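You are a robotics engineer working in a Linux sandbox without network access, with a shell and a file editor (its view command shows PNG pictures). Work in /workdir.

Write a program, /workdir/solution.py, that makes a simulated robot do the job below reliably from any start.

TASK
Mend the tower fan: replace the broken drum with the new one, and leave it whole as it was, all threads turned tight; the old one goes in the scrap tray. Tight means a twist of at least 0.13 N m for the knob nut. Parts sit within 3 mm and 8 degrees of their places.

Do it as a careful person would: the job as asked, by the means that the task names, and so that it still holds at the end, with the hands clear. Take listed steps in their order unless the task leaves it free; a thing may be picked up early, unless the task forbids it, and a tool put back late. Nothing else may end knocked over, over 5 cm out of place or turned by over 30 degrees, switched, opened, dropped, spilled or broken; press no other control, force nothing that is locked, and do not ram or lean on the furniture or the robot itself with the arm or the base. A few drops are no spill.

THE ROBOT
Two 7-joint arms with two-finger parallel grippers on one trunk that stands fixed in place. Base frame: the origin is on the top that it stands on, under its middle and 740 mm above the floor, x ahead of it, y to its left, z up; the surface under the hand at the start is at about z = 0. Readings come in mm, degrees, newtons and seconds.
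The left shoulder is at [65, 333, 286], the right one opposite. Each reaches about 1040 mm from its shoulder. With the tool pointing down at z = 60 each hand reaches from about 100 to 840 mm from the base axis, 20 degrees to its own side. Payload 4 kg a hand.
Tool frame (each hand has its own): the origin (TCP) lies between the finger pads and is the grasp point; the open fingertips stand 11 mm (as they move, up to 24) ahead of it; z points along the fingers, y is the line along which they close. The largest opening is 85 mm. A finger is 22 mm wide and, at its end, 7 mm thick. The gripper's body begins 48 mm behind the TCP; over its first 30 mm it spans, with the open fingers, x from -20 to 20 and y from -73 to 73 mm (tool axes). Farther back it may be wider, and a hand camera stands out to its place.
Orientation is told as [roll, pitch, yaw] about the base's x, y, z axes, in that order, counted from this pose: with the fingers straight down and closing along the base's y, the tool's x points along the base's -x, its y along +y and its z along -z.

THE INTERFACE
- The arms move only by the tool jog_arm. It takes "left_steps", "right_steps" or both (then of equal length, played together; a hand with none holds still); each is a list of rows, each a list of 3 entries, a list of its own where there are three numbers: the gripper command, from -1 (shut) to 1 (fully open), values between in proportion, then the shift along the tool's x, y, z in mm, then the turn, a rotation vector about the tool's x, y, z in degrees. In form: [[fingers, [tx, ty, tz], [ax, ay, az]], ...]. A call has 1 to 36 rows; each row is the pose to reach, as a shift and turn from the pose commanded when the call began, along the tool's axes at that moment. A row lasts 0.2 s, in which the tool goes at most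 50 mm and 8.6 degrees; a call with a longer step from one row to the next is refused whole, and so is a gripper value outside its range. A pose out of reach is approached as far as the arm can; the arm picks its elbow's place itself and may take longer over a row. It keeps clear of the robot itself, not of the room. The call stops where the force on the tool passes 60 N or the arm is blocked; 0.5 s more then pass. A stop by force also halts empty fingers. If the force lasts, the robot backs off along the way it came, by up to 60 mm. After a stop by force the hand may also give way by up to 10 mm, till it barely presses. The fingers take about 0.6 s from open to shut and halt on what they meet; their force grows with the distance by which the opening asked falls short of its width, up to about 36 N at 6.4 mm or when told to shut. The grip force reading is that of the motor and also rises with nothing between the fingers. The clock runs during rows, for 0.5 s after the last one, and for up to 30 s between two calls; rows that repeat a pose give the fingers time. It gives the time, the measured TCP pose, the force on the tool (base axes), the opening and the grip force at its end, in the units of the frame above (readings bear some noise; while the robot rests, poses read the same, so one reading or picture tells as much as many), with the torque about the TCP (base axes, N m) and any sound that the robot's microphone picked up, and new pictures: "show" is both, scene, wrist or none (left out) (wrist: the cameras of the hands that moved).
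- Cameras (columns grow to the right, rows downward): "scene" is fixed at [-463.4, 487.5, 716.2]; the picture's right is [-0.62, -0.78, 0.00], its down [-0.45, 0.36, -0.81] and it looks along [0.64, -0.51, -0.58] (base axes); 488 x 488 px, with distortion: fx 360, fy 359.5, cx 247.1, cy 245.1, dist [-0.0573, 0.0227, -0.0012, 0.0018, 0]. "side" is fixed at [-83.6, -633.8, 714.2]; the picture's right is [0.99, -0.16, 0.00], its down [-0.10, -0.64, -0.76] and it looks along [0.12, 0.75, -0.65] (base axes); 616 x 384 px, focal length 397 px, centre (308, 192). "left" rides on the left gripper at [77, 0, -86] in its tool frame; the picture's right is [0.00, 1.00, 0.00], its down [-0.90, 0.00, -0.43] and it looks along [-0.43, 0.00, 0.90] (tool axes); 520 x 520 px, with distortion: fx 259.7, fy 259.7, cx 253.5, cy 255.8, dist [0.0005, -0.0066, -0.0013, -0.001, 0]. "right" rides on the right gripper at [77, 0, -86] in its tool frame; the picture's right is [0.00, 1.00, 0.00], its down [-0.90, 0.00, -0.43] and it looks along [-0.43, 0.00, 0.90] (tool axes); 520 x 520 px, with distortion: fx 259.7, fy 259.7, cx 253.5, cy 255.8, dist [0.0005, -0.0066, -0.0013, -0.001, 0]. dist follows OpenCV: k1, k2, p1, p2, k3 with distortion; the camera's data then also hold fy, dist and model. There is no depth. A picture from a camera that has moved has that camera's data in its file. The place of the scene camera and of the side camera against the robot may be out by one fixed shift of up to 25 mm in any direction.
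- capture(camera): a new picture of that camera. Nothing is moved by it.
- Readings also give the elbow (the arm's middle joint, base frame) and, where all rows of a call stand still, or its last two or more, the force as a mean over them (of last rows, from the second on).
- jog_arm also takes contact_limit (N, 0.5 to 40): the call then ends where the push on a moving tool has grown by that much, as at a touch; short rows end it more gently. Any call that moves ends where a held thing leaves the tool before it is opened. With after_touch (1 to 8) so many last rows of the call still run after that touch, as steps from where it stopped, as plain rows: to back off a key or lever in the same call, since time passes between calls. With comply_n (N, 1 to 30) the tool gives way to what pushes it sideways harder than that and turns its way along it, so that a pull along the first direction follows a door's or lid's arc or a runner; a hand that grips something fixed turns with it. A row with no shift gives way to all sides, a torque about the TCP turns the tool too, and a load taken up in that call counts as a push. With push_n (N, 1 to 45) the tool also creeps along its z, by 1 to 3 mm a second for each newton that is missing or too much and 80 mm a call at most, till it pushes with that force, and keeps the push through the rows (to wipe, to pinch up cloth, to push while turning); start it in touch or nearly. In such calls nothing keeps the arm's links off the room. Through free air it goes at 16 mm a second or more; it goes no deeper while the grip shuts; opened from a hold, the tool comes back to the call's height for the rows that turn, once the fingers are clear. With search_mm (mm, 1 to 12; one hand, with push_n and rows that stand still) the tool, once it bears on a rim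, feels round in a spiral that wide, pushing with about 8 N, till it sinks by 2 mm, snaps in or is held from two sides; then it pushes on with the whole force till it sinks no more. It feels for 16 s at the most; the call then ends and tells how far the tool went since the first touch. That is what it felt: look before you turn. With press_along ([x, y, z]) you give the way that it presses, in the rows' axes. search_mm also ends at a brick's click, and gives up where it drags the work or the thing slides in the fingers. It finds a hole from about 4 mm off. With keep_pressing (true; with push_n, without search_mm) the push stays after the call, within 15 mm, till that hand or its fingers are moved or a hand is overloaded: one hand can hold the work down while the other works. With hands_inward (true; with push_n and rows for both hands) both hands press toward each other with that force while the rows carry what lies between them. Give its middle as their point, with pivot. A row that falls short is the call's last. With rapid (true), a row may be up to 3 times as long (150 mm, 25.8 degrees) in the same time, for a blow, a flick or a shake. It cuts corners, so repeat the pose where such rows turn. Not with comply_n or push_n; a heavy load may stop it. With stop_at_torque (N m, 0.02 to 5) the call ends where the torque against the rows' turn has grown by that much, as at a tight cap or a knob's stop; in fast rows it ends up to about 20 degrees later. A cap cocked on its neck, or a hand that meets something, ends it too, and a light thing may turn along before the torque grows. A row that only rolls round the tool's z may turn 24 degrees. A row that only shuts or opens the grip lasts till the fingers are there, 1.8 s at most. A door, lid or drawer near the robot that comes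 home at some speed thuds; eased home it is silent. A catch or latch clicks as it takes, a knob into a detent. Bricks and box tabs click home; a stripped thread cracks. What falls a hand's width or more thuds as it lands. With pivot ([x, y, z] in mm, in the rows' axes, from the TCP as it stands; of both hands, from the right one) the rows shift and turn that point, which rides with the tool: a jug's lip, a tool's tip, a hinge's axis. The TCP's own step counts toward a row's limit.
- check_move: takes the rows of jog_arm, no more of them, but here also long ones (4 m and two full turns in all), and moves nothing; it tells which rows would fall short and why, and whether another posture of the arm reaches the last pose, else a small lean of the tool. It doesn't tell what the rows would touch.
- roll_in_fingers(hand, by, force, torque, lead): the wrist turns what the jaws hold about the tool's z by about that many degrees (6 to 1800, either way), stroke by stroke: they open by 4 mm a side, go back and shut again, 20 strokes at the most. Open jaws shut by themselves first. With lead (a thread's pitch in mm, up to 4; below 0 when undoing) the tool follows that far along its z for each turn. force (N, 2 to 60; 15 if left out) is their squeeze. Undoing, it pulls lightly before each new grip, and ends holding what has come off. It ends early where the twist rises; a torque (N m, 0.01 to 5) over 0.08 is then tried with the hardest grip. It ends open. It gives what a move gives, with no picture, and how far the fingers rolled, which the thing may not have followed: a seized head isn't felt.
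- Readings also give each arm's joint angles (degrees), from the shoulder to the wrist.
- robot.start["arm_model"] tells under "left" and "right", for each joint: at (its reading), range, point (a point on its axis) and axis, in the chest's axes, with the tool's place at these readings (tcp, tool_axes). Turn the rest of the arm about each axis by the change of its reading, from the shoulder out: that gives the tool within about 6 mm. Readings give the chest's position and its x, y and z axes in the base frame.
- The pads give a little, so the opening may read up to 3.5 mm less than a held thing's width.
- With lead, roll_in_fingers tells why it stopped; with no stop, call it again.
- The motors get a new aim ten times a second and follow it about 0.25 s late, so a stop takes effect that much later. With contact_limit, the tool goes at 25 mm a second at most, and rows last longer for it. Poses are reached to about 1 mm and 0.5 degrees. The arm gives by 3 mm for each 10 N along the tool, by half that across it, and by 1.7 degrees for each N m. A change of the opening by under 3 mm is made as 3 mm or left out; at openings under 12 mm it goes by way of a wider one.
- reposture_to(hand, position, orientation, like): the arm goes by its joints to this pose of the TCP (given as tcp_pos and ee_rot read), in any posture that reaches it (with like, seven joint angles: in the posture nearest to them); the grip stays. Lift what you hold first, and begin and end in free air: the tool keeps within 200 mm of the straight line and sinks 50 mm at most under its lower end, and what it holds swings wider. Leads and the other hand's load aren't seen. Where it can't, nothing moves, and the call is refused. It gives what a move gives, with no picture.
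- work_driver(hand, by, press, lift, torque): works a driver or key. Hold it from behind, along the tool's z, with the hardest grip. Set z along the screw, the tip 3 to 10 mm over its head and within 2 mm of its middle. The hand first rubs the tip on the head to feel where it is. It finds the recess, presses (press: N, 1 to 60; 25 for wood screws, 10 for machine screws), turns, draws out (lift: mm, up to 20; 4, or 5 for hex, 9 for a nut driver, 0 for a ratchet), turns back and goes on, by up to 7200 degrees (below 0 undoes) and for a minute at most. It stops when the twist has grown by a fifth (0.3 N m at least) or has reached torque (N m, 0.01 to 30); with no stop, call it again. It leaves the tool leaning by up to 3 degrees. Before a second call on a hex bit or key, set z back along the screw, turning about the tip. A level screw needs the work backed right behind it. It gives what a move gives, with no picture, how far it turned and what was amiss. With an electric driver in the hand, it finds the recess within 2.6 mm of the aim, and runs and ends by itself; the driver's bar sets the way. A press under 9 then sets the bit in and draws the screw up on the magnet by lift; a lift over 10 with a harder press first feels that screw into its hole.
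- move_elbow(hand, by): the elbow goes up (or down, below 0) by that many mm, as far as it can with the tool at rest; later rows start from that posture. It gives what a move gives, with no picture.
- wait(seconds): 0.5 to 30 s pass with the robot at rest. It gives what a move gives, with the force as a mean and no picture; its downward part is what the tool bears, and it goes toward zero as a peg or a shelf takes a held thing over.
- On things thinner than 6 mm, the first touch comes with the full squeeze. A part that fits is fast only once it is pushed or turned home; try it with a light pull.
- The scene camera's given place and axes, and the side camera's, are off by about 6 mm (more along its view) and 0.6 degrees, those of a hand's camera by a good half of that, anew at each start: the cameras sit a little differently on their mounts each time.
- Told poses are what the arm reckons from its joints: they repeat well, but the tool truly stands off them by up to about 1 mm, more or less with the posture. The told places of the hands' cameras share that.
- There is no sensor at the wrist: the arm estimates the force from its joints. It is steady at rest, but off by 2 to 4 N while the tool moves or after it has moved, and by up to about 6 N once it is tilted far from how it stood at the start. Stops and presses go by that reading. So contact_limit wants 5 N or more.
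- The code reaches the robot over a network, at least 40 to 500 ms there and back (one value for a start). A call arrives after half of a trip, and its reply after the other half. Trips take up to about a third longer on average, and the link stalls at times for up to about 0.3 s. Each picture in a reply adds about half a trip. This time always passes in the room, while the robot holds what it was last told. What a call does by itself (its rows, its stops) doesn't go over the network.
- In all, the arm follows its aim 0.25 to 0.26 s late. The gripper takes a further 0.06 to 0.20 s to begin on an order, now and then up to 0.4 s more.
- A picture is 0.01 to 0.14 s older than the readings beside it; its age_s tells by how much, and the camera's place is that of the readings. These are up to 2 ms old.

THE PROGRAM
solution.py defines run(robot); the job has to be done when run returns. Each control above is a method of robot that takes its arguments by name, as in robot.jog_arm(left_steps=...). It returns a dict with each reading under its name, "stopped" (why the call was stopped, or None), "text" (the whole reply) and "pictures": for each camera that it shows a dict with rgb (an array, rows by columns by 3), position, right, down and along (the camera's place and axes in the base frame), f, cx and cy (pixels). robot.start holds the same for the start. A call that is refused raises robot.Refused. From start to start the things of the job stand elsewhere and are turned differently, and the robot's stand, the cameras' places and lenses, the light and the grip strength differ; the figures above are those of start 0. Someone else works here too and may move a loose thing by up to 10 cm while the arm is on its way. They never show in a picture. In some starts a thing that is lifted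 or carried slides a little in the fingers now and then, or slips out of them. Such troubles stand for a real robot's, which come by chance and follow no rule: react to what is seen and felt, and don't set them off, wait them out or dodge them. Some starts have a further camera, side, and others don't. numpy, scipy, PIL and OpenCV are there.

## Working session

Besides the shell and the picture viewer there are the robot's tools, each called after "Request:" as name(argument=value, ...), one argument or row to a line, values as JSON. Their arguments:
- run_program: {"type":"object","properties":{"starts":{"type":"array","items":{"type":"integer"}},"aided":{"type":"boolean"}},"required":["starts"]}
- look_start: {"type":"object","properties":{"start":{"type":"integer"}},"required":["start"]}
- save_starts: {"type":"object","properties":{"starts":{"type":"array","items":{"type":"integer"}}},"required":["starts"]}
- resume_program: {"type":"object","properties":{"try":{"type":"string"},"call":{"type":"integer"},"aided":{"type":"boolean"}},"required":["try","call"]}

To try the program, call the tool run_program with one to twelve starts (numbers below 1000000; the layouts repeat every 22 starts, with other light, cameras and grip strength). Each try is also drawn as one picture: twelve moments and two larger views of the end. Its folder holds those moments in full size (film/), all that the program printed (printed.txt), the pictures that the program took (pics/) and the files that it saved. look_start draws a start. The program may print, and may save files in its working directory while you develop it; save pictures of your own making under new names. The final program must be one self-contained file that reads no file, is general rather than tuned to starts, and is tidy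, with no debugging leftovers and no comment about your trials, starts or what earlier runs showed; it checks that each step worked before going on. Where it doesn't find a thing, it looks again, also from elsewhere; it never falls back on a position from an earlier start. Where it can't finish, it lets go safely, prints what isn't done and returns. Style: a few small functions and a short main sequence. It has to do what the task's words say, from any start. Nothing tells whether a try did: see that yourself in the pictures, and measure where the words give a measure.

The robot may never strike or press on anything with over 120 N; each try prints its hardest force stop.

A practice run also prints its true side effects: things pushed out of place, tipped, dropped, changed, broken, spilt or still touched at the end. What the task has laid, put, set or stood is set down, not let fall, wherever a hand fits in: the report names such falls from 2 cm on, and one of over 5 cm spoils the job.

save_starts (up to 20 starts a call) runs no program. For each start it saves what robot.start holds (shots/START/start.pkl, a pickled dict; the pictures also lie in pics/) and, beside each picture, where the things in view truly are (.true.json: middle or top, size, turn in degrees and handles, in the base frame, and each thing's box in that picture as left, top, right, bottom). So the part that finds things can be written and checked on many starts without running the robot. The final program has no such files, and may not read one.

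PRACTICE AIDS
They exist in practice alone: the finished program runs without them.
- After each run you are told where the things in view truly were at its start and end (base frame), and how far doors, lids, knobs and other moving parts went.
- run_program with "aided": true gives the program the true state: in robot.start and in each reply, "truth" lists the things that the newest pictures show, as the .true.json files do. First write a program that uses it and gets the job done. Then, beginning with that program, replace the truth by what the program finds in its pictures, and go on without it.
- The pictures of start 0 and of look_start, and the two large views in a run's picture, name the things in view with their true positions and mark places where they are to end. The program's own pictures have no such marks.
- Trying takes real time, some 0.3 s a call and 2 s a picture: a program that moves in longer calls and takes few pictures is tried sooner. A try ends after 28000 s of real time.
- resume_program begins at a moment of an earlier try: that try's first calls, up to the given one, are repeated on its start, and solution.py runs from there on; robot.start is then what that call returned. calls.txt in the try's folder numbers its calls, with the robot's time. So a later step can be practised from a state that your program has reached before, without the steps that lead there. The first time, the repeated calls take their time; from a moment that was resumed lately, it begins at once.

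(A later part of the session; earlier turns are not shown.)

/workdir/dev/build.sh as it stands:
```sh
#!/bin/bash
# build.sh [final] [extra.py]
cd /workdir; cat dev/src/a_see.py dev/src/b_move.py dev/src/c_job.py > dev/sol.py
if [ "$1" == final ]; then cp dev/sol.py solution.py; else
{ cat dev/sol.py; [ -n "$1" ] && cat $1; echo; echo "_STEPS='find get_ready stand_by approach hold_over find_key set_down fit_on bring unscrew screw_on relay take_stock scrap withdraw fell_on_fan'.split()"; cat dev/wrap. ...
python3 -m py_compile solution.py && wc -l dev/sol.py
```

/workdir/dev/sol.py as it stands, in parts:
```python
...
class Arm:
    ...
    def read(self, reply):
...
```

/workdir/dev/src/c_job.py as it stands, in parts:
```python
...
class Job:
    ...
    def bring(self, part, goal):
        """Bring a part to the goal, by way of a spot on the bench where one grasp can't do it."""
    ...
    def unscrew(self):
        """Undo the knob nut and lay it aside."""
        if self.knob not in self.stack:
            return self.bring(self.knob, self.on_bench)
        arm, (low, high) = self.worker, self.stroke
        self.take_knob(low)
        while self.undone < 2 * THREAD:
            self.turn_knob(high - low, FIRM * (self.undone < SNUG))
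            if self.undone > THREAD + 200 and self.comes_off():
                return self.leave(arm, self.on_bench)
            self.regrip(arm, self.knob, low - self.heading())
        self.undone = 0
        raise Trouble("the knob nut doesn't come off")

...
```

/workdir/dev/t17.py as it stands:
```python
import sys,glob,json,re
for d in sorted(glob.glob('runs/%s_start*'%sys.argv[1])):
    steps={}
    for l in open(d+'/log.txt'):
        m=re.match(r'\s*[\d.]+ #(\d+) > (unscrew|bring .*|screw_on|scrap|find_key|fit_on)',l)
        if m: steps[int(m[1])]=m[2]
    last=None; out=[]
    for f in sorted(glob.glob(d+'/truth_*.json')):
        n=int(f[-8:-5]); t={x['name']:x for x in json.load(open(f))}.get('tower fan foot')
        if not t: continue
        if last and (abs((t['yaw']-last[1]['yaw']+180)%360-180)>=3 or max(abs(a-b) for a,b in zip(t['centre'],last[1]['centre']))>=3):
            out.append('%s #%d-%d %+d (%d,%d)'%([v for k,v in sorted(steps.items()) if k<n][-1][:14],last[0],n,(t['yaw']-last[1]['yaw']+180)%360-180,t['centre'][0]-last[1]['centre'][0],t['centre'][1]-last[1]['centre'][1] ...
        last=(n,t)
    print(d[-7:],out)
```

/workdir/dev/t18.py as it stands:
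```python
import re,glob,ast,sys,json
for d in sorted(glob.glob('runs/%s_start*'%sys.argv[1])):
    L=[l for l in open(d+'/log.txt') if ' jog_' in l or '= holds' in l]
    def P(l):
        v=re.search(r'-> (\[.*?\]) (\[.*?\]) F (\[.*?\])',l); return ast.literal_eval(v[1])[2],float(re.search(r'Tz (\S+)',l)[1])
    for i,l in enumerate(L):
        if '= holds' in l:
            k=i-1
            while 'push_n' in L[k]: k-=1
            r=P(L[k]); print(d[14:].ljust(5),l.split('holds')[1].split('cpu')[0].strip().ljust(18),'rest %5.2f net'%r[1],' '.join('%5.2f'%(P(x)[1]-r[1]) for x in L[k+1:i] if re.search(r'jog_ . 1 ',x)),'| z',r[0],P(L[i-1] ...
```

```bash
cd /workdir && python3 - <<'E'
def sub(f,a,b):
    s=open(f).read(); assert s.count(a)==1,(f,a,s.count(a)); open(f,'w').write(s.replace(a,b))
C='dev/src/c_job.py'
sub(C,'''        """Undo the knob nut and lay it aside."""
        if self.knob not in self.stack:
            return self.bring(self.knob, self.on_bench)
''','''        """Undo the knob nut and lay it aside, unless it is off already."""
        if self.knob not in self.stack:
            return
''')
E
dev/build.sh; timeout 560 dev/fk 3 8 9 14 2>&1 | tail -8 | cut -c1-200; python3 dev/t18.py 032; python3 dev/t17.py 032
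```

```text
1234 dev/sol.py
3 OK t473 cpu36 lifts 9 {'leaflet': (9, '#158'), 'play': (25, '#152')} 
8 OK t543 cpu32 lifts 8 {'fall': (25, '#213')} 
9 OK t413 cpu27 lifts 8 {} 
14 OK t456 cpu31 lifts 9 {'edge': (-29, '#5'), 'fall': (25, '#210')} 
100   True undone -33    rest -0.07 net  0.23  0.22  0.12  0.32  0.31  0.35 | z 165.4 163.9
102   False undone -37   rest -0.14 net  0.33  0.18  0.12  0.36  0.34  0.30  0.27 | z 165.4 163.6
102   True undone -57    rest -0.21 net  0.24  0.28  0.48  0.35  0.51 | z 166.2 164.4
91    False undone 1961  rest -0.16 net  0.13  0.05  0.23  0.23  0.15 -0.10  0.17 | z 171.5 171.4
91    False undone 12    rest -0.15 net  0.20  0.19  0.14  0.14  0.04  0.22  0.06 | z 165.7 165.5
91    True undone -29    rest -0.10 net  0.10  0.02  0.24  0.37  0.43 | z 166.3 166.0
93    True undone -29    rest -0.10 net  0.32  0.35  0.32  0.45  0.58 | z 165.2 165.0
95    True undone -29    rest  0.07 net  0.01  0.09  0.09  0.30  0.37 | z 165.3 164.2
tart100 ['unscrew #33-115 +3 (0,0)']
tart102 ['fit_on #334-411 -5 (0,0)']
start91 ['unscrew #37-89 +3 (1,0)']
start93 []
start95 ['fit_on #317-424 -5 (-1,0)']
start97 []
```

```bash
cd /workdir && dev/build.sh final && cp -r dev/src dev/src_033 && md5sum solution.py && awk 'length>120' solution.py | wc -l && grep -nE "open\(|truth|print\(|start [0-9]|TODO" solution.py; python3 -m pyflakes solution.py 2>&1 | head; sed -n '/def heading/,/# ---- the steps as a whole/p' solution.py
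```

```text
1234 dev/sol.py
b9ba3968e9897a5be2d8e74fef73b218  solution.py
0
1199:                print("Trouble:", trouble)
1230:        print("Not done:", ", ".join(step[0] for step in steps))
1234:        print("The hands may not be clear:", trouble)
python3.13: No module named pyflakes
    def heading(self):
        """The worker's heading, counted as its stroke is."""
        return self.stroke.mean() + wrap(bearing(self.worker.pose[:3, 1]) + 90 - self.stroke.mean())

    def take_knob(self, heading):
        grasp = tool((0, 0, self.knob.grip), heading - bearing(self.knob.pose[:3, 0]))
        self.approach(self.worker, self.knob, grasp)
        self.close_on(self.worker, self.knob)

    def turn_knob(self, angle, push=0, **options):
        """Turn the gripped knob by up to the angle; where it may be stiff, slowly and pushing the fan down."""
        arm, before = self.worker, self.heading()
        if push and arm.force[2] < push / 2:
            arm.jog([arm.row()] * 3, push_n=push)
        if push:
            stopped = arm.roll(min(angle, 160), 6, push_n=push, **options)
        else:
            stopped = arm.roll(max(angle, 40 - self.undone), push_n=9, **options)
        self.undone += self.heading() - before
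        self.place_stack()
        return stopped

    def comes_off(self):
        """Lift the gripped knob; if the fan comes along, let it down again."""
        arm = self.worker
        self.hold(arm, self.knob)
        arm.line(raised(arm.pose, self.lift(self.knob, self.knob.pose)), 5)
        view, rise = self.watch_slide(arm), arm.height_over(self.knob.pose)
        stays, follows = (view.locate(self.plate, raised(self.plate.pose, z), (1.5, 1.5, 1))[1] for z in (0, rise))
        if stays > follows + 0.05:
            self.undone = THREAD
            return True
        arm.line(raised(arm.pose, -rise), 3)
        arm.held = None
        self.stack.append(self.knob)
        return False

    def unscrew(self):
        """Undo the knob nut and lay it aside, unless it is off already."""
        if self.knob not in self.stack:
            return
        arm, (low, high) = self.worker, self.stroke
        self.take_knob(low)
        while self.undone < 2 * THREAD:
            self.turn_knob(high - low, FIRM * (self.undone < SNUG))
            if self.undone > THREAD + 200 and self.comes_off():
                return self.leave(arm, self.on_bench)
            self.regrip(arm, self.knob, low - self.heading())
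        self.undone = 0
        raise Trouble("the knob nut doesn't come off")

    def run_down(self):
        """Give the knob a stroke toward its seat; tells whether it may be there."""
        low, high = self.stroke
        if not low + 30 < self.heading() < high + 10:
            self.regrip(self.worker, self.knob, high - self.heading())
        turn = max(low - self.heading(), -10 - self.undone)
        return self.turn_knob(turn, GENTLE * (self.undone < SNUG), stop_at_torque=0.3) or self.undone <= 0

    def holds(self):
        """Whether the knob stands up to a twist in a fresh grip. Weak fingers slip round it and sink."""
        arm, twists = self.worker, []
        self.regrip(arm, self.knob, self.stroke[1] - self.heading())
        height = arm.pose[2, 3]
        for _ in range(7):
            self.turn_knob(-4, GENTLE)
            twists.append(arm.twist)
            slipping = arm.pose[2, 3] < height - 2
            if sum(twists[-3:]) / 3 > (TIGHT / 3 if slipping else TIGHT):
                return True
        return False

    def screw_on(self):
        """Set the knob nut on its thread, run it down until it holds, and give it a last hard twist."""
        arm = self.worker
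        if self.knob in self.stack:
            self.take_knob(self.stroke[1])
        else:
            self.bring(self.knob, self.on_fan)
        while self.undone > -THREAD / 2:
            if self.undone > 0 and not self.run_down():
                continue
            if self.holds() and (self.undone < 0 or self.holds()):      # twice, if it is sooner than due
                if self.undone > THREAD / 4:
                    self.let_go(arm, self.knob)
                    self.unscrew()
                    break
                self.turn_knob(-20, FIRM)
                arm.line(raised(arm.pose, 1))
                self.let_go(arm, self.knob)
                return self.expect(self.fan, self.room.look(arm.name), 50)
        raise Trouble("the knob nut doesn't tighten")

    # ---- the steps as a whole
```

Request:
run_program(
  starts=[110,111,112,113,114,115,116,117,118,119,120,121],
)

```text
start 110: the program ran to its end; ended at 682 s after 324 calls; force stops 0; side effects: none; picture: runs/033_start110/film.png
truly, at the start (base frame, mm): tower fan foot middle [159.0, 67.0, 74.0], turned -62.0 degrees; drum middle [112.0, 232.0, 45.0], turned -49.0 degrees; louvre sleeve middle [159.0, 67.0, 75.0], turned -62.0 degrees; top plate middle [159.0, 67.0, 131.0], turned -62.0 degrees; knob nut middle [159.0, 67.0, 147.0], turned -62.0 degrees; broken drum middle [159.0, 67.0, 76.0], turned -62.0 degrees; scrap tray top [31.0, -187.0, 4.0], turned -79.0 degrees; tower fan leaflet middle [393.0, 262.0, 133.0], turned -74.0 degrees; blower drum carton middle [450.0, -320.0, 55.0], turned -88.0 degrees
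truly, at the end (base frame, mm): tower fan foot middle [155.0, 63.0, 74.0], turned -59.0 degrees; drum middle [155.0, 63.0, 76.0], turned -60.0 degrees; louvre sleeve middle [155.0, 62.0, 75.0], turned -58.0 degrees; top plate middle [155.0, 62.0, 131.0], turned 4.0 degrees; knob nut middle [155.0, 63.0, 147.0], turned -71.0 degrees; broken drum middle [31.0, -187.0, 49.0], turned 180.0 degrees; scrap tray top [31.0, -187.0, 4.0], turned -79.0 degrees; tower fan leaflet middle [393.0, 262.0, 133.0], turned -74.0 degrees; blower drum carton middle [450.0, -320.0, 55.0], turned -88.0 degrees; scrap tray middle [31.0, -187.0, 14.0], turned -79.0 degrees

start 111: the program ran to its end; ended at 648 s after 340 calls; force stops 0; side effects: none; picture: runs/033_start111/film.png
truly, at the start (base frame, mm): tower fan foot middle [254.0, 89.0, 74.0], turned -174.0 degrees; drum middle [217.0, -101.0, 45.0], turned -71.0 degrees; louvre sleeve middle [254.0, 89.0, 75.0], turned -174.0 degrees; top plate middle [254.0, 89.0, 131.0], turned -174.0 degrees; knob nut middle [254.0, 89.0, 147.0], turned -174.0 degrees; broken drum middle [254.0, 89.0, 76.0], turned -174.0 degrees; scrap tray top [74.0, -174.0, 4.0], turned -70.0 degrees; tower fan leaflet middle [487.0, 24.0, 133.0], turned -84.0 degrees
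truly, at the end (base frame, mm): tower fan foot middle [252.0, 87.0, 74.0], turned -176.0 degrees; drum middle [253.0, 87.0, 76.0], turned -68.0 degrees; louvre sleeve middle [253.0, 87.0, 75.0], turned -176.0 degrees; top plate middle [253.0, 88.0, 131.0], turned -177.0 degrees; knob nut middle [252.0, 87.0, 147.0], turned 167.0 degrees; broken drum middle [77.0, -176.0, 49.0], turned 95.0 degrees; scrap tray top [74.0, -174.0, 4.0], turned -70.0 degrees; tower fan leaflet middle [487.0, 24.0, 133.0], turned -84.0 degrees; blower drum carton middle [500.0, -420.0, 55.0], turned -88.0 degrees; scrap tray middle [74.0, -174.0, 14.0], turned -70.0 degrees

start 112: the program ran to its end; ended at 666 s after 331 calls; force stops 0; side effects: none; picture: runs/033_start112/film.png
truly, at the start (base frame, mm): tower fan foot middle [63.0, 147.0, 74.0], turned 117.0 degrees; drum middle [235.0, 224.0, 45.0], turned 117.0 degrees; louvre sleeve middle [63.0, 147.0, 75.0], turned 117.0 degrees; top plate middle [63.0, 147.0, 131.0], turned 117.0 degrees; knob nut middle [63.0, 147.0, 147.0], turned 117.0 degrees; broken drum middle [63.0, 147.0, 76.0], turned 117.0 degrees; scrap tray top [186.0, 528.0, 4.0], turned 79.0 degrees; scrap tray middle [186.0, 528.0, 14.0], turned 79.0 degrees
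truly, at the end (base frame, mm): tower fan foot middle [60.0, 148.0, 74.0], turned 119.0 degrees; drum middle [60.0, 148.0, 76.0], turned 135.0 degrees; louvre sleeve middle [61.0, 149.0, 75.0], turned 119.0 degrees; top plate middle [60.0, 149.0, 131.0], turned -168.0 degrees; knob nut middle [60.0, 148.0, 147.0], turned 133.0 degrees; broken drum middle [185.0, 527.0, 49.0], turned 120.0 degrees; scrap tray top [186.0, 528.0, 4.0], turned 79.0 degrees; blower drum carton middle [-250.0, 670.0, 55.0], turned 92.0 degrees

start 113: the program ran to its end; ended at 616 s after 323 calls; force stops 0; side effects: none; picture: runs/033_start113/film.png
truly, at the start (base frame, mm): tower fan foot middle [233.0, -200.0, 74.0], turned -23.0 degrees; drum middle [49.0, -152.0, 45.0], turned 145.0 degrees; louvre sleeve middle [233.0, -200.0, 75.0], turned -23.0 degrees; top plate middle [233.0, -200.0, 131.0], turned -23.0 degrees; knob nut middle [233.0, -200.0, 147.0], turned -23.0 degrees; broken drum middle [233.0, -200.0, 76.0], turned -23.0 degrees; scrap tray top [363.0, -390.0, 4.0], turned 171.0 degrees; tower fan leaflet middle [395.0, -86.0, 133.0], turned -49.0 degrees; scrap tray middle [363.0, -390.0, 14.0], turned 171.0 degrees
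truly, at the end (base frame, mm): tower fan foot middle [234.0, -201.0, 74.0], turned -22.0 degrees; drum middle [234.0, -201.0, 76.0], turned 163.0 degrees; louvre sleeve middle [234.0, -201.0, 75.0], turned -21.0 degrees; top plate middle [233.0, -201.0, 131.0], turned 55.0 degrees; knob nut middle [234.0, -201.0, 147.0], turned -18.0 degrees; broken drum middle [361.0, -390.0, 49.0], turned 152.0 degrees; scrap tray top [363.0, -390.0, 4.0], turned 171.0 degrees; tower fan leaflet middle [395.0, -86.0, 133.0], turned -49.0 degrees

start 114: the program ran to its end; ended at 593 s after 325 calls; force stops 0; side effects: none; picture: runs/033_start114/film.png
truly, at the start (base frame, mm): tower fan foot middle [215.0, -194.0, 74.0], turned -139.0 degrees; drum middle [330.0, -258.0, 45.0], turned 101.0 degrees; louvre sleeve middle [215.0, -194.0, 75.0], turned -139.0 degrees; top plate middle [215.0, -194.0, 131.0], turned -139.0 degrees; knob nut middle [215.0, -194.0, 147.0], turned -139.0 degrees; broken drum middle [215.0, -194.0, 76.0], turned -139.0 degrees; scrap tray top [262.0, -379.0, 4.0], turned -55.0 degrees; tower fan leaflet middle [368.0, -13.0, 133.0], turned -43.0 degrees; scrap tray middle [262.0, -379.0, 14.0], turned -55.0 degrees; blower drum carton middle [721.0, -297.0, 55.0], turned -43.0 degrees
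truly, at the end (base frame, mm): tower fan foot middle [215.0, -196.0, 74.0], turned -140.0 degrees; drum middle [216.0, -196.0, 76.0], turned 91.0 degrees; louvre sleeve middle [216.0, -195.0, 75.0], turned -140.0 degrees; top plate middle [215.0, -195.0, 131.0], turned -74.0 degrees; knob nut middle [215.0, -196.0, 147.0], turned -140.0 degrees; broken drum middle [263.0, -380.0, 49.0], turned -109.0 degrees; scrap tray top [262.0, -379.0, 4.0], turned -55.0 degrees; tower fan leaflet middle [368.0, -13.0, 133.0], turned -43.0 degrees; scrap tray middle [262.0, -379.0, 14.0], turned -55.0 degrees

start 115: the program ran to its end; ended at 834 s after 371 calls; force stops 0; side effects: none; picture: runs/033_start115/film.png
truly, at the start (base frame, mm): tower fan foot middle [201.0, 175.0, 74.0], turned -93.0 degrees; drum middle [201.0, 30.0, 45.0], turned 112.0 degrees; louvre sleeve middle [201.0, 175.0, 75.0], turned -93.0 degrees; top plate middle [201.0, 175.0, 131.0], turned -93.0 degrees; knob nut middle [201.0, 175.0, 147.0], turned -93.0 degrees; broken drum middle [201.0, 175.0, 76.0], turned -93.0 degrees; scrap tray top [154.0, -174.0, 4.0], turned -104.0 degrees; tower fan leaflet middle [432.0, 186.0, 133.0], turned -71.0 degrees
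truly, at the end (base frame, mm): tower fan foot middle [202.0, 178.0, 74.0], turned -73.0 degrees; drum middle [202.0, 177.0, 76.0], turned 119.0 degrees; louvre sleeve middle [203.0, 178.0, 75.0], turned -72.0 degrees; top plate middle [203.0, 177.0, 131.0], turned -27.0 degrees; knob nut middle [202.0, 178.0, 147.0], turned 60.0 degrees; broken drum middle [153.0, -175.0, 49.0], turned -114.0 degrees; scrap tray top [154.0, -175.0, 4.0], turned -104.0 degrees; blower drum carton middle [500.0, -320.0, 55.0], turned -88.0 degrees
Trouble: the fan isn't where it was

start 116: the program ran to its end; ended at 46 s after 23 calls; force stops 0; side effects: none; picture: runs/033_start116/film.png
truly, at the start (base frame, mm): tower fan foot middle [141.0, -31.0, 74.0], turned 114.0 degrees; drum middle [11.0, -160.0, 45.0], turned 74.0 degrees; louvre sleeve middle [141.0, -31.0, 75.0], turned 114.0 degrees; top plate middle [141.0, -31.0, 131.0], turned 114.0 degrees; knob nut middle [141.0, -31.0, 147.0], turned 114.0 degrees; broken drum middle [141.0, -31.0, 76.0], turned 114.0 degrees; scrap tray top [157.0, 151.0, 4.0], turned 101.0 degrees; scrap tray middle [157.0, 151.0, 14.0], turned 101.0 degrees
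truly, at the end (base frame, mm): tower fan foot middle [141.0, -31.0, 74.0], turned 114.0 degrees; drum middle [11.0, -160.0, 45.0], turned 74.0 degrees; louvre sleeve middle [141.0, -31.0, 75.0], turned 114.0 degrees; top plate middle [141.0, -31.0, 131.0], turned 114.0 degrees; knob nut middle [141.0, -31.0, 147.0], turned 114.0 degrees; broken drum middle [141.0, -31.0, 76.0], turned 114.0 degrees; scrap tray top [157.0, 151.0, 4.0], turned 101.0 degrees; blower drum carton middle [-250.0, 370.0, 55.0], turned 92.0 degrees
Trouble: the left hand finds no way
Trouble: the left hand finds no way
Trouble: the left hand finds no way
Trouble: the left hand finds no way
Trouble: the left hand finds no way
Trouble: the left hand finds no way
Not done: find the fan, the new drum and the tray, take off the knob nut, take off the top plate, take off the sleeve, scrap the broken drum, put on the new drum, put back the sleeve, put back the top plate, screw the knob nut tight, check the scrap tray

start 117: the program ran to its end; ended at 731 s after 463 calls; force stops 0; side effects: none; picture: runs/033_start117/film.png
truly, at the start (base frame, mm): tower fan foot middle [119.0, -187.0, 74.0], turned -62.0 degrees; drum middle [215.0, -336.0, 45.0], turned 79.0 degrees; louvre sleeve middle [119.0, -187.0, 75.0], turned -62.0 degrees; top plate middle [119.0, -187.0, 131.0], turned -62.0 degrees; knob nut middle [119.0, -187.0, 147.0], turned -62.0 degrees; broken drum middle [119.0, -187.0, 76.0], turned -62.0 degrees; scrap tray top [169.0, -607.0, 4.0], turned -91.0 degrees; tower fan leaflet middle [450.0, -351.0, 133.0], turned -84.0 degrees; blower drum carton middle [500.0, -720.0, 55.0], turned -88.0 degrees; scrap tray middle [169.0, -607.0, 14.0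], turned -91.0 degrees
truly, at the end (base frame, mm): tower fan foot middle [118.0, -187.0, 74.0], turned -65.0 degrees; drum middle [119.0, -188.0, 76.0], turned 73.0 degrees; louvre sleeve middle [118.0, -187.0, 75.0], turned -64.0 degrees; top plate middle [118.0, -188.0, 131.0], turned 52.0 degrees; knob nut middle [118.0, -187.0, 147.0], turned 135.0 degrees; broken drum middle [169.0, -609.0, 49.0], turned -177.0 degrees; scrap tray top [169.0, -607.0, 4.0], turned -91.0 degrees; scrap tray middle [169.0, -607.0, 14.0], turned -91.0 degrees; blower drum carton middle [500.0, -720.0, 55.0], turned -88.0 degrees; tower fan leaflet middle [450.0, -351.0, 133.0], turned -84.0 degrees
Trouble: the top plate has slipped out of the fingers
Trouble: the knob nut has slipped out of the fingers

start 118: the program ran to its end; ended at 844 s after 437 calls; force stops 0; side effects: none; picture: runs/033_start118/film.png
truly, at the start (base frame, mm): tower fan foot middle [20.0, 174.0, 74.0], turned -26.0 degrees; drum middle [183.0, 160.0, 45.0], turned 169.0 degrees; louvre sleeve middle [20.0, 174.0, 75.0], turned -26.0 degrees; top plate middle [20.0, 174.0, 131.0], turned -26.0 degrees; knob nut middle [20.0, 174.0, 147.0], turned -26.0 degrees; scrap tray top [206.0, -147.0, 4.0], turned -76.0 degrees; tower fan leaflet middle [440.0, 206.0, 133.0], turned -109.0 degrees
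truly, at the end (base frame, mm): tower fan foot middle [16.0, 174.0, 74.0], turned -31.0 degrees; drum middle [16.0, 174.0, 76.0], turned 177.0 degrees; louvre sleeve middle [16.0, 174.0, 75.0], turned -30.0 degrees; top plate middle [16.0, 174.0, 131.0], turned 78.0 degrees; knob nut middle [16.0, 174.0, 147.0], turned 174.0 degrees; broken drum middle [206.0, -148.0, 49.0], turned -67.0 degrees; scrap tray top [206.0, -147.0, 4.0], turned -76.0 degrees; scrap tray middle [206.0, -147.0, 14.0], turned -76.0 degrees

start 119: the program ran to its end; ended at 614 s after 301 calls; force stops 0; side effects: none; picture: runs/033_start119/film.png
truly, at the start (base frame, mm): tower fan foot middle [145.0, 55.0, 74.0], turned 73.0 degrees; drum middle [147.0, 165.0, 45.0], turned -61.0 degrees; louvre sleeve middle [145.0, 55.0, 75.0], turned 73.0 degrees; top plate middle [145.0, 55.0, 131.0], turned 73.0 degrees; knob nut middle [145.0, 55.0, 147.0], turned 73.0 degrees; broken drum middle [145.0, 55.0, 76.0], turned 73.0 degrees; scrap tray top [0.0, 172.0, 4.0], turned -87.0 degrees
truly, at the end (base frame, mm): tower fan foot middle [146.0, 56.0, 74.0], turned 72.0 degrees; drum middle [146.0, 57.0, 76.0], turned -70.0 degrees; louvre sleeve middle [146.0, 57.0, 75.0], turned 72.0 degrees; top plate middle [146.0, 57.0, 131.0], turned 70.0 degrees; knob nut middle [146.0, 56.0, 147.0], turned 39.0 degrees; broken drum middle [-1.0, 172.0, 49.0], turned 52.0 degrees; scrap tray top [0.0, 172.0, 4.0], turned -87.0 degrees; scrap tray middle [0.0, 172.0, 14.0], turned -87.0 degrees

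start 120: the program ran to its end; ended at 634 s after 357 calls; force stops 0; side effects: none; picture: runs/033_start120/film.png
truly, at the start (base frame, mm): tower fan foot middle [192.0, -202.0, 74.0], turned -36.0 degrees; drum middle [227.0, -377.0, 45.0], turned 25.0 degrees; louvre sleeve middle [192.0, -202.0, 75.0], turned -36.0 degrees; top plate middle [192.0, -202.0, 131.0], turned -36.0 degrees; knob nut middle [192.0, -202.0, 147.0], turned -36.0 degrees; broken drum middle [192.0, -202.0, 76.0], turned -36.0 degrees; scrap tray top [33.0, -544.0, 4.0], turned -112.0 degrees; tower fan leaflet middle [510.0, -263.0, 133.0], turned -93.0 degrees; blower drum carton middle [500.0, -720.0, 55.0], turned -88.0 degrees
truly, at the end (base frame, mm): tower fan foot middle [191.0, -205.0, 74.0], turned -37.0 degrees; drum middle [190.0, -205.0, 76.0], turned -23.0 degrees; louvre sleeve middle [191.0, -205.0, 75.0], turned -35.0 degrees; top plate middle [191.0, -205.0, 131.0], turned 8.0 degrees; knob nut middle [191.0, -205.0, 147.0], turned -44.0 degrees; broken drum middle [33.0, -547.0, 49.0], turned -142.0 degrees; scrap tray top [33.0, -544.0, 4.0], turned -112.0 degrees; blower drum carton middle [500.0, -720.0, 55.0], turned -88.0 degrees; scrap tray middle [33.0, -544.0, 14.0], turned -112.0 degrees; tower fan leaflet middle [510.0, -263.0, 133.0], turned -93.0 degrees
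Trouble: the sleeve isn't where it was

start 121: the program ran to its end; ended at 604 s after 329 calls; force stops 0; side effects: none; picture: runs/033_start121/film.png
truly, at the start (base frame, mm): tower fan foot middle [86.0, -91.0, 74.0], turned -30.0 degrees; drum middle [186.0, -181.0, 45.0], turned 158.0 degrees; louvre sleeve middle [86.0, -91.0, 75.0], turned -30.0 degrees; top plate middle [86.0, -91.0, 131.0], turned -30.0 degrees; knob nut middle [86.0, -91.0, 147.0], turned -30.0 degrees; scrap tray top [395.0, -453.0, 4.0], turned -16.0 degrees; scrap tray middle [395.0, -453.0, 14.0], turned -16.0 degrees; blower drum carton middle [721.0, -297.0, 55.0], turned -43.0 degrees; tower fan leaflet middle [230.0, 29.0, 133.0], turned -45.0 degrees
truly, at the end (base frame, mm): tower fan foot middle [89.0, -91.0, 74.0], turned -27.0 degrees; drum middle [88.0, -91.0, 76.0], turned 141.0 degrees; louvre sleeve middle [89.0, -90.0, 75.0], turned -26.0 degrees; top plate middle [89.0, -90.0, 131.0], turned 51.0 degrees; knob nut middle [89.0, -91.0, 147.0], turned -66.0 degrees; broken drum middle [396.0, -453.0, 49.0], turned -55.0 degrees; scrap tray top [395.0, -453.0, 4.0], turned -16.0 degrees; tower fan leaflet middle [230.0, 29.0, 133.0], turned -45.0 degrees; scrap tray middle [395.0, -453.0, 14.0], turned -16.0 degrees; blower drum carton middle [721.0, -297.0, 55.0], turned -43.0 degrees
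Trouble: the top plate isn't where it was
```

```bash
cd /workdir && dev/build.sh && cat runs/033_start116/calls.txt | cut -c1-150
```

```text
1234 dev/sol.py
1 1.5 s jog_arm
2 2.2 s jog_arm
3 3.9 s move_elbow
4 5.2 s check_move
5 8.9 s jog_arm
6 9.5 s check_move
7 13.2 s jog_arm
8 15.1 s move_elbow
9 15.2 s capture
10 16.2 s check_move
11 18.9 s jog_arm
12 19.0 s capture
13 21.0 s check_move
14 22.6 s jog_arm
15 22.7 s capture
16 24.4 s check_move
17 27.4 s jog_arm
18 29.4 s move_elbow
19 32.8 s move_elbow
20 36.0 s move_elbow
21 39.2 s move_elbow
22 42.5 s move_elbow
23 46.0 s move_elbow
```

Request:
run_program(
  starts=[116,115],
  aided=true,
)

```text
start 116: the program ran to its end; ended at 53 s after 23 calls; force stops 0; side effects: none; picture: runs/034_start116/film.png
truly, at the start (base frame, mm): tower fan foot middle [141.0, -31.0, 74.0], turned 114.0 degrees; drum middle [11.0, -160.0, 45.0], turned 74.0 degrees; louvre sleeve middle [141.0, -31.0, 75.0], turned 114.0 degrees; top plate middle [141.0, -31.0, 131.0], turned 114.0 degrees; knob nut middle [141.0, -31.0, 147.0], turned 114.0 degrees; broken drum middle [141.0, -31.0, 76.0], turned 114.0 degrees; scrap tray top [157.0, 151.0, 4.0], turned 101.0 degrees; scrap tray middle [157.0, 151.0, 14.0], turned 101.0 degrees
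truly, at the end (base frame, mm): tower fan foot middle [141.0, -31.0, 74.0], turned 114.0 degrees; drum middle [11.0, -160.0, 45.0], turned 74.0 degrees; louvre sleeve middle [141.0, -31.0, 75.0], turned 114.0 degrees; top plate middle [141.0, -31.0, 131.0], turned 114.0 degrees; knob nut middle [141.0, -31.0, 147.0], turned 114.0 degrees; broken drum middle [141.0, -31.0, 76.0], turned 114.0 degrees; scrap tray top [157.0, 151.0, 4.0], turned 101.0 degrees; blower drum carton middle [-250.0, 370.0, 55.0], turned 92.0 degrees
Trouble: the left hand finds no way
Trouble: the left hand finds no way
Trouble: the left hand finds no way
Trouble: the left hand finds no way
Trouble: the left hand finds no way
Trouble: the left hand finds no way
Not done: find the fan, the new drum and the tray, take off the knob nut, take off the top plate, take off the sleeve, scrap the broken drum, put on the new drum, put back the sleeve, put back the top plate, screw the knob nut tight, check the scrap tray

start 115: the program ran to its end; ended at 717 s after 327 calls; force stops 0; side effects: none; picture: runs/034_start115/film.png
truly, at the start (base frame, mm): tower fan foot middle [201.0, 175.0, 74.0], turned -93.0 degrees; drum middle [201.0, 30.0, 45.0], turned 112.0 degrees; louvre sleeve middle [201.0, 175.0, 75.0], turned -93.0 degrees; top plate middle [201.0, 175.0, 131.0], turned -93.0 degrees; knob nut middle [201.0, 175.0, 147.0], turned -93.0 degrees; broken drum middle [201.0, 175.0, 76.0], turned -93.0 degrees; scrap tray top [154.0, -174.0, 4.0], turned -104.0 degrees; tower fan leaflet middle [432.0, 186.0, 133.0], turned -71.0 degrees
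truly, at the end (base frame, mm): tower fan foot middle [202.0, 178.0, 74.0], turned -91.0 degrees; drum middle [202.0, 178.0, 76.0], turned 122.0 degrees; louvre sleeve middle [203.0, 178.0, 75.0], turned -91.0 degrees; top plate middle [202.0, 178.0, 131.0], turned -89.0 degrees; knob nut middle [202.0, 178.0, 147.0], turned -96.0 degrees; broken drum middle [152.0, -174.0, 49.0], turned -134.0 degrees; scrap tray top [154.0, -175.0, 4.0], turned -104.0 degrees; blower drum carton middle [500.0, -320.0, 55.0], turned -88.0 degrees
Trouble: the sleeve isn't where it was
```

View /workdir/runs/033_start116/film.png

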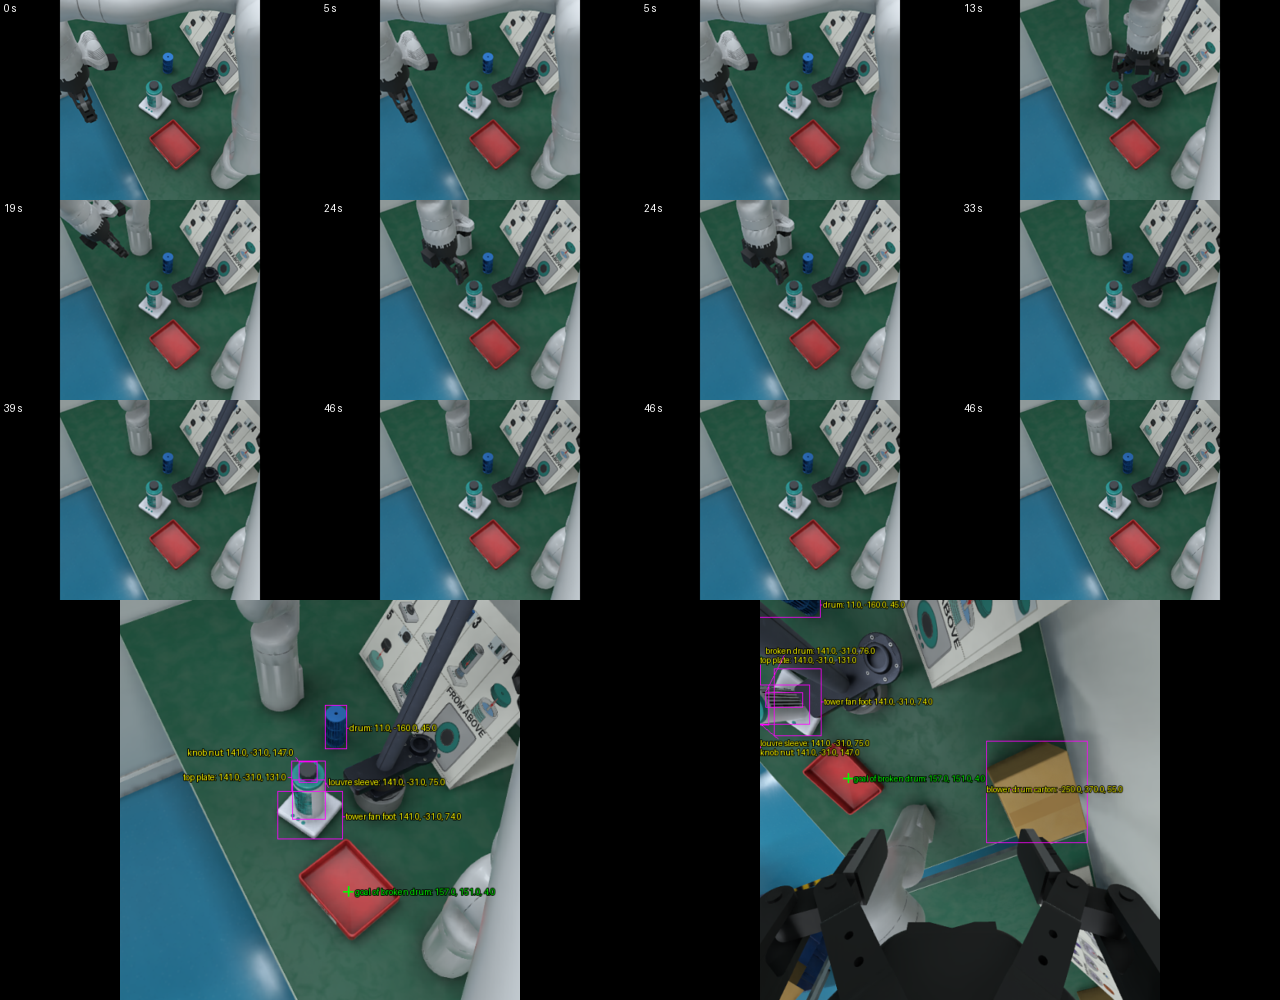

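```bash
cd /workdir && cut -c1-260 runs/034_start116/log.txt | grep -v "fit \[" | head -70; cat runs/033_start115/calls.txt | awk '{print $4}' | uniq -c | awk '{printf "%s%s ",$1,substr($2,1,1)}'
```

```text
   0.0 #0 > get_ready left
   0.0 #0 > get_ready right
   1.4 #1    jog_ r 1  ([0.0, 0.0, 0.0], [0.0, 0.0, 12.0]) -> [404.5, -219.1, 391.9] [0.1, -0.1, -12.3] F [0.4, 0.0, -0.9] Tz 0.0 w 85.2 q [-37, 19, -76, 82, 19, 92, 130]  
   2.2 #2    jog_ r 1  ([0.2, 0.1, 0.2], [0.0, -0.0, 0.0]) -> [404.5, -219.1, 391.8] [0.1, 0.0, -12.2] F [0.2, 0.2, -0.8] Tz -0.01 w 85.2 q [-37, 19, -76, 82, 19, 92, 130]  
   4.0 #3    move r 0 {'by': 250}  -> [404.4, -218.9, 392.0] [0.1, -0.1, -12.2] F [-0.1, 1.3, -2.2] Tz 0.04 w 85.2 q [-19, 10, -45, 83, 7, 90, 143]  ['right hand out of reach, approached as far as the arm can: row 1']
   4.0 #3 > take_stock 
   4.0 #3 > find scrap tray 
   4.0 #3 > stand_by left 
   4.0 #3 = route left 15 rows to [30.0, 380.0, 390.0, -135.0, 0.0] cost [0.6, 0.6, 0.7, 0.3, 0.1] z [446, 449, 441, 434, 390] cpu 0.4
   8.7 #5    jog_ l 15  ([-20.7, 447.0, -7.4], [0.0, -0.0, -75.0]) -> [389.0, 520.2, 389.4] [0.1, -0.1, 75.1] F [1.0, 0.1, 1.4] Tz 0.08 w 85.2 q [-6, 9, 30, 82, -4, 90, 140]  
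   8.7 #5 = route right 16 rows to [82.0, 412.0, 320.0, 158.0, 0.0] cost [20.9, 2.0, 0.7, 0.1, 0.0, 0.7] z [390, 397, 413, 428, 390, 320] cpu 0.6
  13.1 #7    jog_ r 16  ([345.7, 229.0, 71.8], [0.0, 0.0, -72.0]) -> [115.0, 77.8, 319.7] [0.0, 0.1, 60.1] F [0.4, 0.8, -1.0] Tz 0.17 w 85.2 q [37, 30, -73, 86, 29, 85, 130]  
  15.3 #8    move r 0 {'by': 250}  -> [115.2, 78.0, 319.7] [0.2, 0.0, 59.9] F [0.1, 0.7, -1.1] Tz 0.12 w 85.2 q [58, 17, -32, 87, 9, 79, 149]  ['right hand out of reach, approached as far as the arm can: row 1']
  15.3 #9    capture right
  15.3 #9 = weigh scrap tray 0.89 cpu 0.1
  15.3 #9 = sight scrap tray True [162.4, 151.1, 0.0] y101.3 t0.0 TRUE [157.0, 151.0] z0.0 y101.0 t0 cpu 0.3
  15.3 #9 > find new drum 
  15.3 #9 = route right 11 rows to [52.0, 251.0, 292.0, 138.0, 25.0] cost [0.0, 0.0, 0.0, 1.0] z [329, 324, 301, 292] cpu 0.6
  19.4 #11    jog_ r 11  ([132.3, -192.4, 27.2], [-11.0, 23.0, 49.0]) -> [215.8, -133.4, 293.6] [0.2, 24.5, 10.0] F [0.6, 1.4, -1.0] Tz -0.02 w 85.2 q [23, 10, -17, 104, -9, 88, 152]  
  19.4 #12    capture right
  19.4 #12 = weigh new drum 0.82 cpu 0.1
  19.4 #12 = weigh new drum 0.00 cpu 0.2
  19.4 #12 = sight new drum True [14.4, -163.2, 0.0] y0.0 t0.0 TRUE [11.0, -160.0] z0.0 y74.0 t0 cpu 0.5
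  19.4 #12 > find fan 
  19.4 #12 = route right 5 rows to [62.0, 368.0, 320.0, 138.0, 0.0] cost [0.0, 0.1] z [301, 320] cpu 0.7
  24.5 #14    jog_ r 5  ([-24.2, 123.3, -40.2], [2.0, -25.0, -10.0]) -> [232.8, -5.3, 318.9] [-0.4, 0.5, 20.2] F [-0.4, 0.4, -1.1] Tz -0.08 w 85.2 q [44, 10, -22, 94, 4, 77, 134]  
  24.5 #15    capture right
  24.5 #15 = weigh fan 0.54 cpu 0.1
  24.5 #15 = sight fan True [143.9, -33.2, 0.0] y24.2 t0.0 TRUE [141.0, -31.0] z0.0 y114.0 t0 cpu 1.5
  24.5 #15 = choose_worker left [-232.0, 68.0] cpu 0.0
  24.5 #15 > stand_by right 
  24.5 #15 = route right 12 rows to [110.0, 540.0, 390.0, 135.0, 0.0] cost [0.0, 0.0, 0.0, 4.2] z [341, 362, 366, 390] cpu 0.7
  30.2 #17    jog_ r 12  ([273.2, 294.1, -70.3], [-0.0, -0.0, -45.0]) -> [-125.2, 177.5, 388.8] [0.1, 0.4, 65.0] F [0.9, 0.5, -0.8] Tz 0.0 w 85.2 q [97, 37, -34, 44, 20, 104, 124]  
  30.2 #17 = route left 26 rows to [-77.0, 373.0, 280.0, 145.0, 0.0] cost [0.1, 0.4, 1.0, 2.1, 3.7, 2.7, 1.5, 0.3, 112.0] z [413, 448, 434, 405, 375, 345, 314, 292, 280] cpu 1.0
  30.2 #17 = route left 39 rows to [-77.0, 373.0, 280.0, 145.0, 0.0] cost [2.1, 0.7, 1.0, 0.9, 0.6, 0.2, 0.1, 0.0, 0.0, 0.0, 0.3, 1.0, 112.0] z [382, 374, 370, 368, 365, 363, 361, 359, 357, 355, 353, 350, 280] cpu 0.6
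  32.7 #18    move l 0 {'by': 250}  -> [389.1, 519.7, 389.8] [0.0, -0.2, 75.0] F [1.1, 0.5, 1.2] Tz 0.07 w 85.2 q [-6, 9, 30, 82, -4, 90, 140]  ['left hand out of reach, approached as far as the arm can: row 1']
  32.7 #18 = route left 37 rows to [-77.0, 373.0, 280.0, 145.0, 0.0] cost [0.1, 0.2, 0.3, 0.4, 0.4, 0.4, 0.5, 0.6, 1.3, 0.6, 0.8, 0.6, 112.0] z [393, 402, 411, 420, 429, 438, 446, 422, 392, 362, 333, 305, 280] cpu 0.8
  32.7 #18 = route left 41 rows to [-77.0, 373.0, 280.0, 145.0, 0.0] cost [0.1, 0.2, 0.2, 0.2, 0.1, 0.1, 0.3, 0.4, 0.4, 1.0, 0.7, 0.9, 0.3, 112.0] z [392, 396, 400, 403, 407, 411, 415, 418, 398, 373, 350, 327, 305, 280] cpu 0.6
  32.7 #18 ! TROUBLE in calibrate the left hand finds no way
  32.7 #18 > take_stock
  32.7 #18 > stand_by right 
  32.7 #18 = route left 37 rows to [-77.0, 373.0, 280.0, 145.0, 0.0] cost [0.1, 0.3, 0.3, 0.3, 0.2, 0.2, 0.2, 0.4, 1.2, 0.6, 0.6, 0.1, 112.0] z [390, 390, 391, 391, 391, 392, 392, 380, 363, 346, 330, 315, 280] cpu 0.6
  32.7 #18 = route left 28 rows to [-77.0, 373.0, 280.0, 145.0, 0.0] cost [0.2, 0.8, 1.3, 1.1, 0.9, 1.3, 0.4, 0.4, 0.3, 112.0] z [403, 445, 470, 464, 459, 454, 448, 426, 353, 280] cpu 0.7
  36.5 #19    move l 0 {'by': 250}  -> [389.1, 519.7, 389.9] [0.0, -0.2, 75.0] F [1.1, 0.6, 1.2] Tz 0.06 w 85.2 q [-6, 9, 30, 82, -4, 90, 140]  ['left hand out of reach, approached as far as the arm can: row 1']
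  36.5 #19 = route left 37 rows to [-77.0, 373.0, 280.0, 145.0, 0.0] cost [0.5, 1.5, 0.7, 0.3, 0.0, 0.0, 0.2, 0.0, 0.0, 0.1, 0.4, 0.6, 112.0] z [384, 367, 348, 328, 307, 304, 302, 299, 296, 293, 290, 287, 280] cpu 1.0
  36.5 #19 = route left 33 rows to [-77.0, 373.0, 280.0, 145.0, 0.0] cost [0.2, 0.4, 0.5, 0.6, 1.1, 0.7, 1.9, 0.7, 0.6, 0.2, 112.0] z [402, 414, 426, 438, 450, 428, 395, 363, 333, 303, 280] cpu 0.6
  36.5 #19 ! TROUBLE in calibrate the left hand finds no way
  36.5 #19 > take_stock
  36.5 #19 > stand_by right 
  36.5 #19 = route left 27 rows to [-77.0, 373.0, 280.0, 145.0, 0.0] cost [0.1, 0.8, 2.0, 2.3, 2.1, 0.6, 0.3, 0.3, 112.0] z [403, 407, 403, 399, 395, 391, 387, 356, 280] cpu 0.7
  36.5 #19 = route left 62 rows to [-77.0, 373.0, 280.0, 145.0, 0.0] cost [0.1, 0.1, 0.1, 0.1, 0.0, 0.0, 0.0, 0.0, 0.0, 0.0, 0.1, 0.1, 0.1, 0.2, 0.3, 0.6, 1.6, 0.6, 0.7, 0.4, 112.0] z [387, 384, 380, 376, 373, 369, 365, 361, 358, 354, 350, 347, 343, 341, 339, 
  41.1 #20    move l 0 {'by': 250}  -> [389.1, 519.7, 389.8] [0.0, -0.2, 75.0] F [1.2, 0.6, 1.2] Tz 0.06 w 85.2 q [-6, 9, 30, 82, -4, 90, 140]  ['left hand out of reach, approached as far as the arm can: row 1']
  41.1 #20 = route left 25 rows to [-77.0, 373.0, 280.0, 145.0, 0.0] cost [0.4, 0.9, 0.8, 0.4, 0.3, 0.1, 0.1, 0.0, 112.0] z [385, 369, 352, 335, 322, 313, 304, 296, 280] cpu 0.9
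  41.1 #20 = route left 26 rows to [-77.0, 373.0, 280.0, 145.0, 0.0] cost [0.6, 1.7, 1.2, 0.5, 0.5, 0.2, 0.3, 0.8, 112.0] z [383, 373, 361, 350, 338, 326, 315, 303, 280] cpu 0.7
  41.1 #20 ! TROUBLE in calibrate the left hand finds no way
  41.1 #20 > take_stock
  41.1 #20 > stand_by right 
  41.1 #20 = route left 26 rows to [-77.0, 373.0, 280.0, 145.0, 0.0] cost [0.9, 1.3, 1.0, 1.0, 0.6, 0.4, 0.4, 0.4, 112.0] z [388, 385, 381, 372, 353, 334, 315, 295, 280] cpu 0.7
  41.1 #20 = route left 29 rows to [-77.0, 373.0, 280.0, 145.0, 0.0] cost [0.2, 0.5, 1.0, 1.4, 1.3, 1.1, 0.7, 0.6, 0.8, 112.0] z [380, 368, 360, 351, 343, 334, 326, 317, 309, 280] cpu 0.9
  45.5 #21    move l 0 {'by': 250}  -> [389.1, 519.7, 389.9] [0.0, -0.2, 75.0] F [1.1, 0.6, 1.1] Tz 0.07 w 85.2 q [-6, 9, 30, 82, -4, 90, 140]  ['left hand out of reach, approached as far as the arm can: row 1']
  45.5 #21 = route left 50 rows to [-77.0, 373.0, 280.0, 145.0, 0.0] cost [0.1, 0.2, 0.2, 0.6, 0.2, 0.2, 0.2, 0.4, 0.5, 0.8, 1.2, 1.1, 1.5, 0.6, 0.3, 0.1, 112.0] z [395, 403, 410, 418, 426, 433, 441, 449, 456, 464, 468, 438, 409, 382, 354, 327, 280] cpu 0.9
  45.5 #21 = route left 48 rows to [-77.0, 373.0, 280.0, 145.0, 0.0] cost [0.1, 0.1, 0.1, 0.1, 0.0, 0.0, 0.0, 0.0, 0.0, 0.2, 0.9, 1.0, 1.0, 1.1, 0.6, 112.0] z [391, 392, 393, 394, 395, 396, 396, 397, 396, 393, 390, 387, 383, 380, 350, 280] cpu 0.6
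  45.5 #21 ! TROUBLE in calibrate the left hand finds no way
  45.5 #21 > take_stock
  45.5 #21 > stand_by right 
  45.5 #21 = route left 55 rows to [-77.0, 373.0, 280.0, 145.0, 0.0] cost [0.1, 0.1, 0.1, 0.1, 0.1, 0.0, 0.0, 0.0, 0.0, 0.0, 0.0, 0.2, 0.4, 0.6, 2.9, 0.6, 0.6, 0.2, 112.0] z [391, 394, 397, 400, 403, 406, 409, 412, 415, 418, 413, 400, 387, 373, 360, 346, 332, 
  45.5 #21 = route left 35 rows to [-77.0, 373.0, 280.0, 145.0, 0.0] cost [0.2, 0.3, 0.4, 0.4, 0.3, 0.3, 0.4, 0.5, 0.5, 0.8, 0.6, 112.0] z [387, 383, 379, 375, 371, 366, 362, 350, 339, 328, 318, 280] cpu 0.6
  49.2 #22    move l 0 {'by': 250}  -> [389.1, 519.7, 389.8] [0.0, -0.2, 75.0] F [1.1, 0.6, 1.1] Tz 0.07 w 85.2 q [-6, 9, 30, 82, -4, 90, 140]  ['left hand out of reach, approached as far as the arm can: row 1']
  49.2 #22 = route left 60 rows to [-77.0, 373.0, 280.0, 145.0, 0.0] cost [0.1, 0.1, 0.0, 0.0, 0.0, 0.0, 0.0, 0.0, 0.0, 0.0, 0.0, 0.0, 0.1, 0.2, 0.5, 2.5, 1.0, 1.3, 0.5, 112.0] z [387, 385, 382, 380, 377, 374, 372, 369, 367, 364, 362, 358, 354, 348, 343, 338, 
  49.2 #22 = route left 29 rows to [-77.0, 373.0, 280.0, 145.0, 0.0] cost [0.2, 0.5, 0.6, 0.5, 1.2, 1.6, 1.1, 0.8, 0.1, 112.0] z [398, 410, 422, 435, 436, 402, 368, 334, 302, 280] cpu 0.5
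1j 1c 1j 1c 1c 1j 1c 1c 1j 1c 1c 1j 1c 1c 1j 1c 1c 1j 1c 1c 1j 1m 1c 1c 1j 1c 5j 1c 51j 1c 1j 1c 7j 1c 1j 1c 7j 1c 1j 1c 7j 1c 1j 1c 1c 1j 1m 1c 4j 1c 1c 1j 1c 1j 1c 1c 1j 1c 3j 1c 1j 1c 1j 1c 1j 1c 4j 1c 1c 1j 1c 4j 1c 1j 1c 1j 1c 1j 1c 4j 1c 1c 1j 1c 3j 1c 1j 1c 1j 1c 1j 1c 4j 1c 1c 1j 1c 1j 1c 1j 1c 3j 1c 1j 1c 1j 1c 1j 1c 4j 1c 1c 1j 1c 1j 1c 5j 1c 1j 1c 1j 1c 1j 1m 1c 1j 1c 7j 1c 1c 1j 1c 4j 1c 1j 1c 1j 1c 1j 1c 5j 1c 1c 1j 1c 3j 1c 1j 1c 1j 1c 1j 1c 3j 1c 4j 1c 1c 1j 1m 1c 3j 1c 1j 1c 1j 1c 1j 1c 3j 1c 69j 1c 1c 1j 1m 1c 1c 1j 
```

Request:
save_starts(
  starts=[116],
)

```text
shots/116: start.pkl, pics/000_scene.true.json, pics/000_right.true.json, pics/000_left.true.json, pics/000_side.true.json
```

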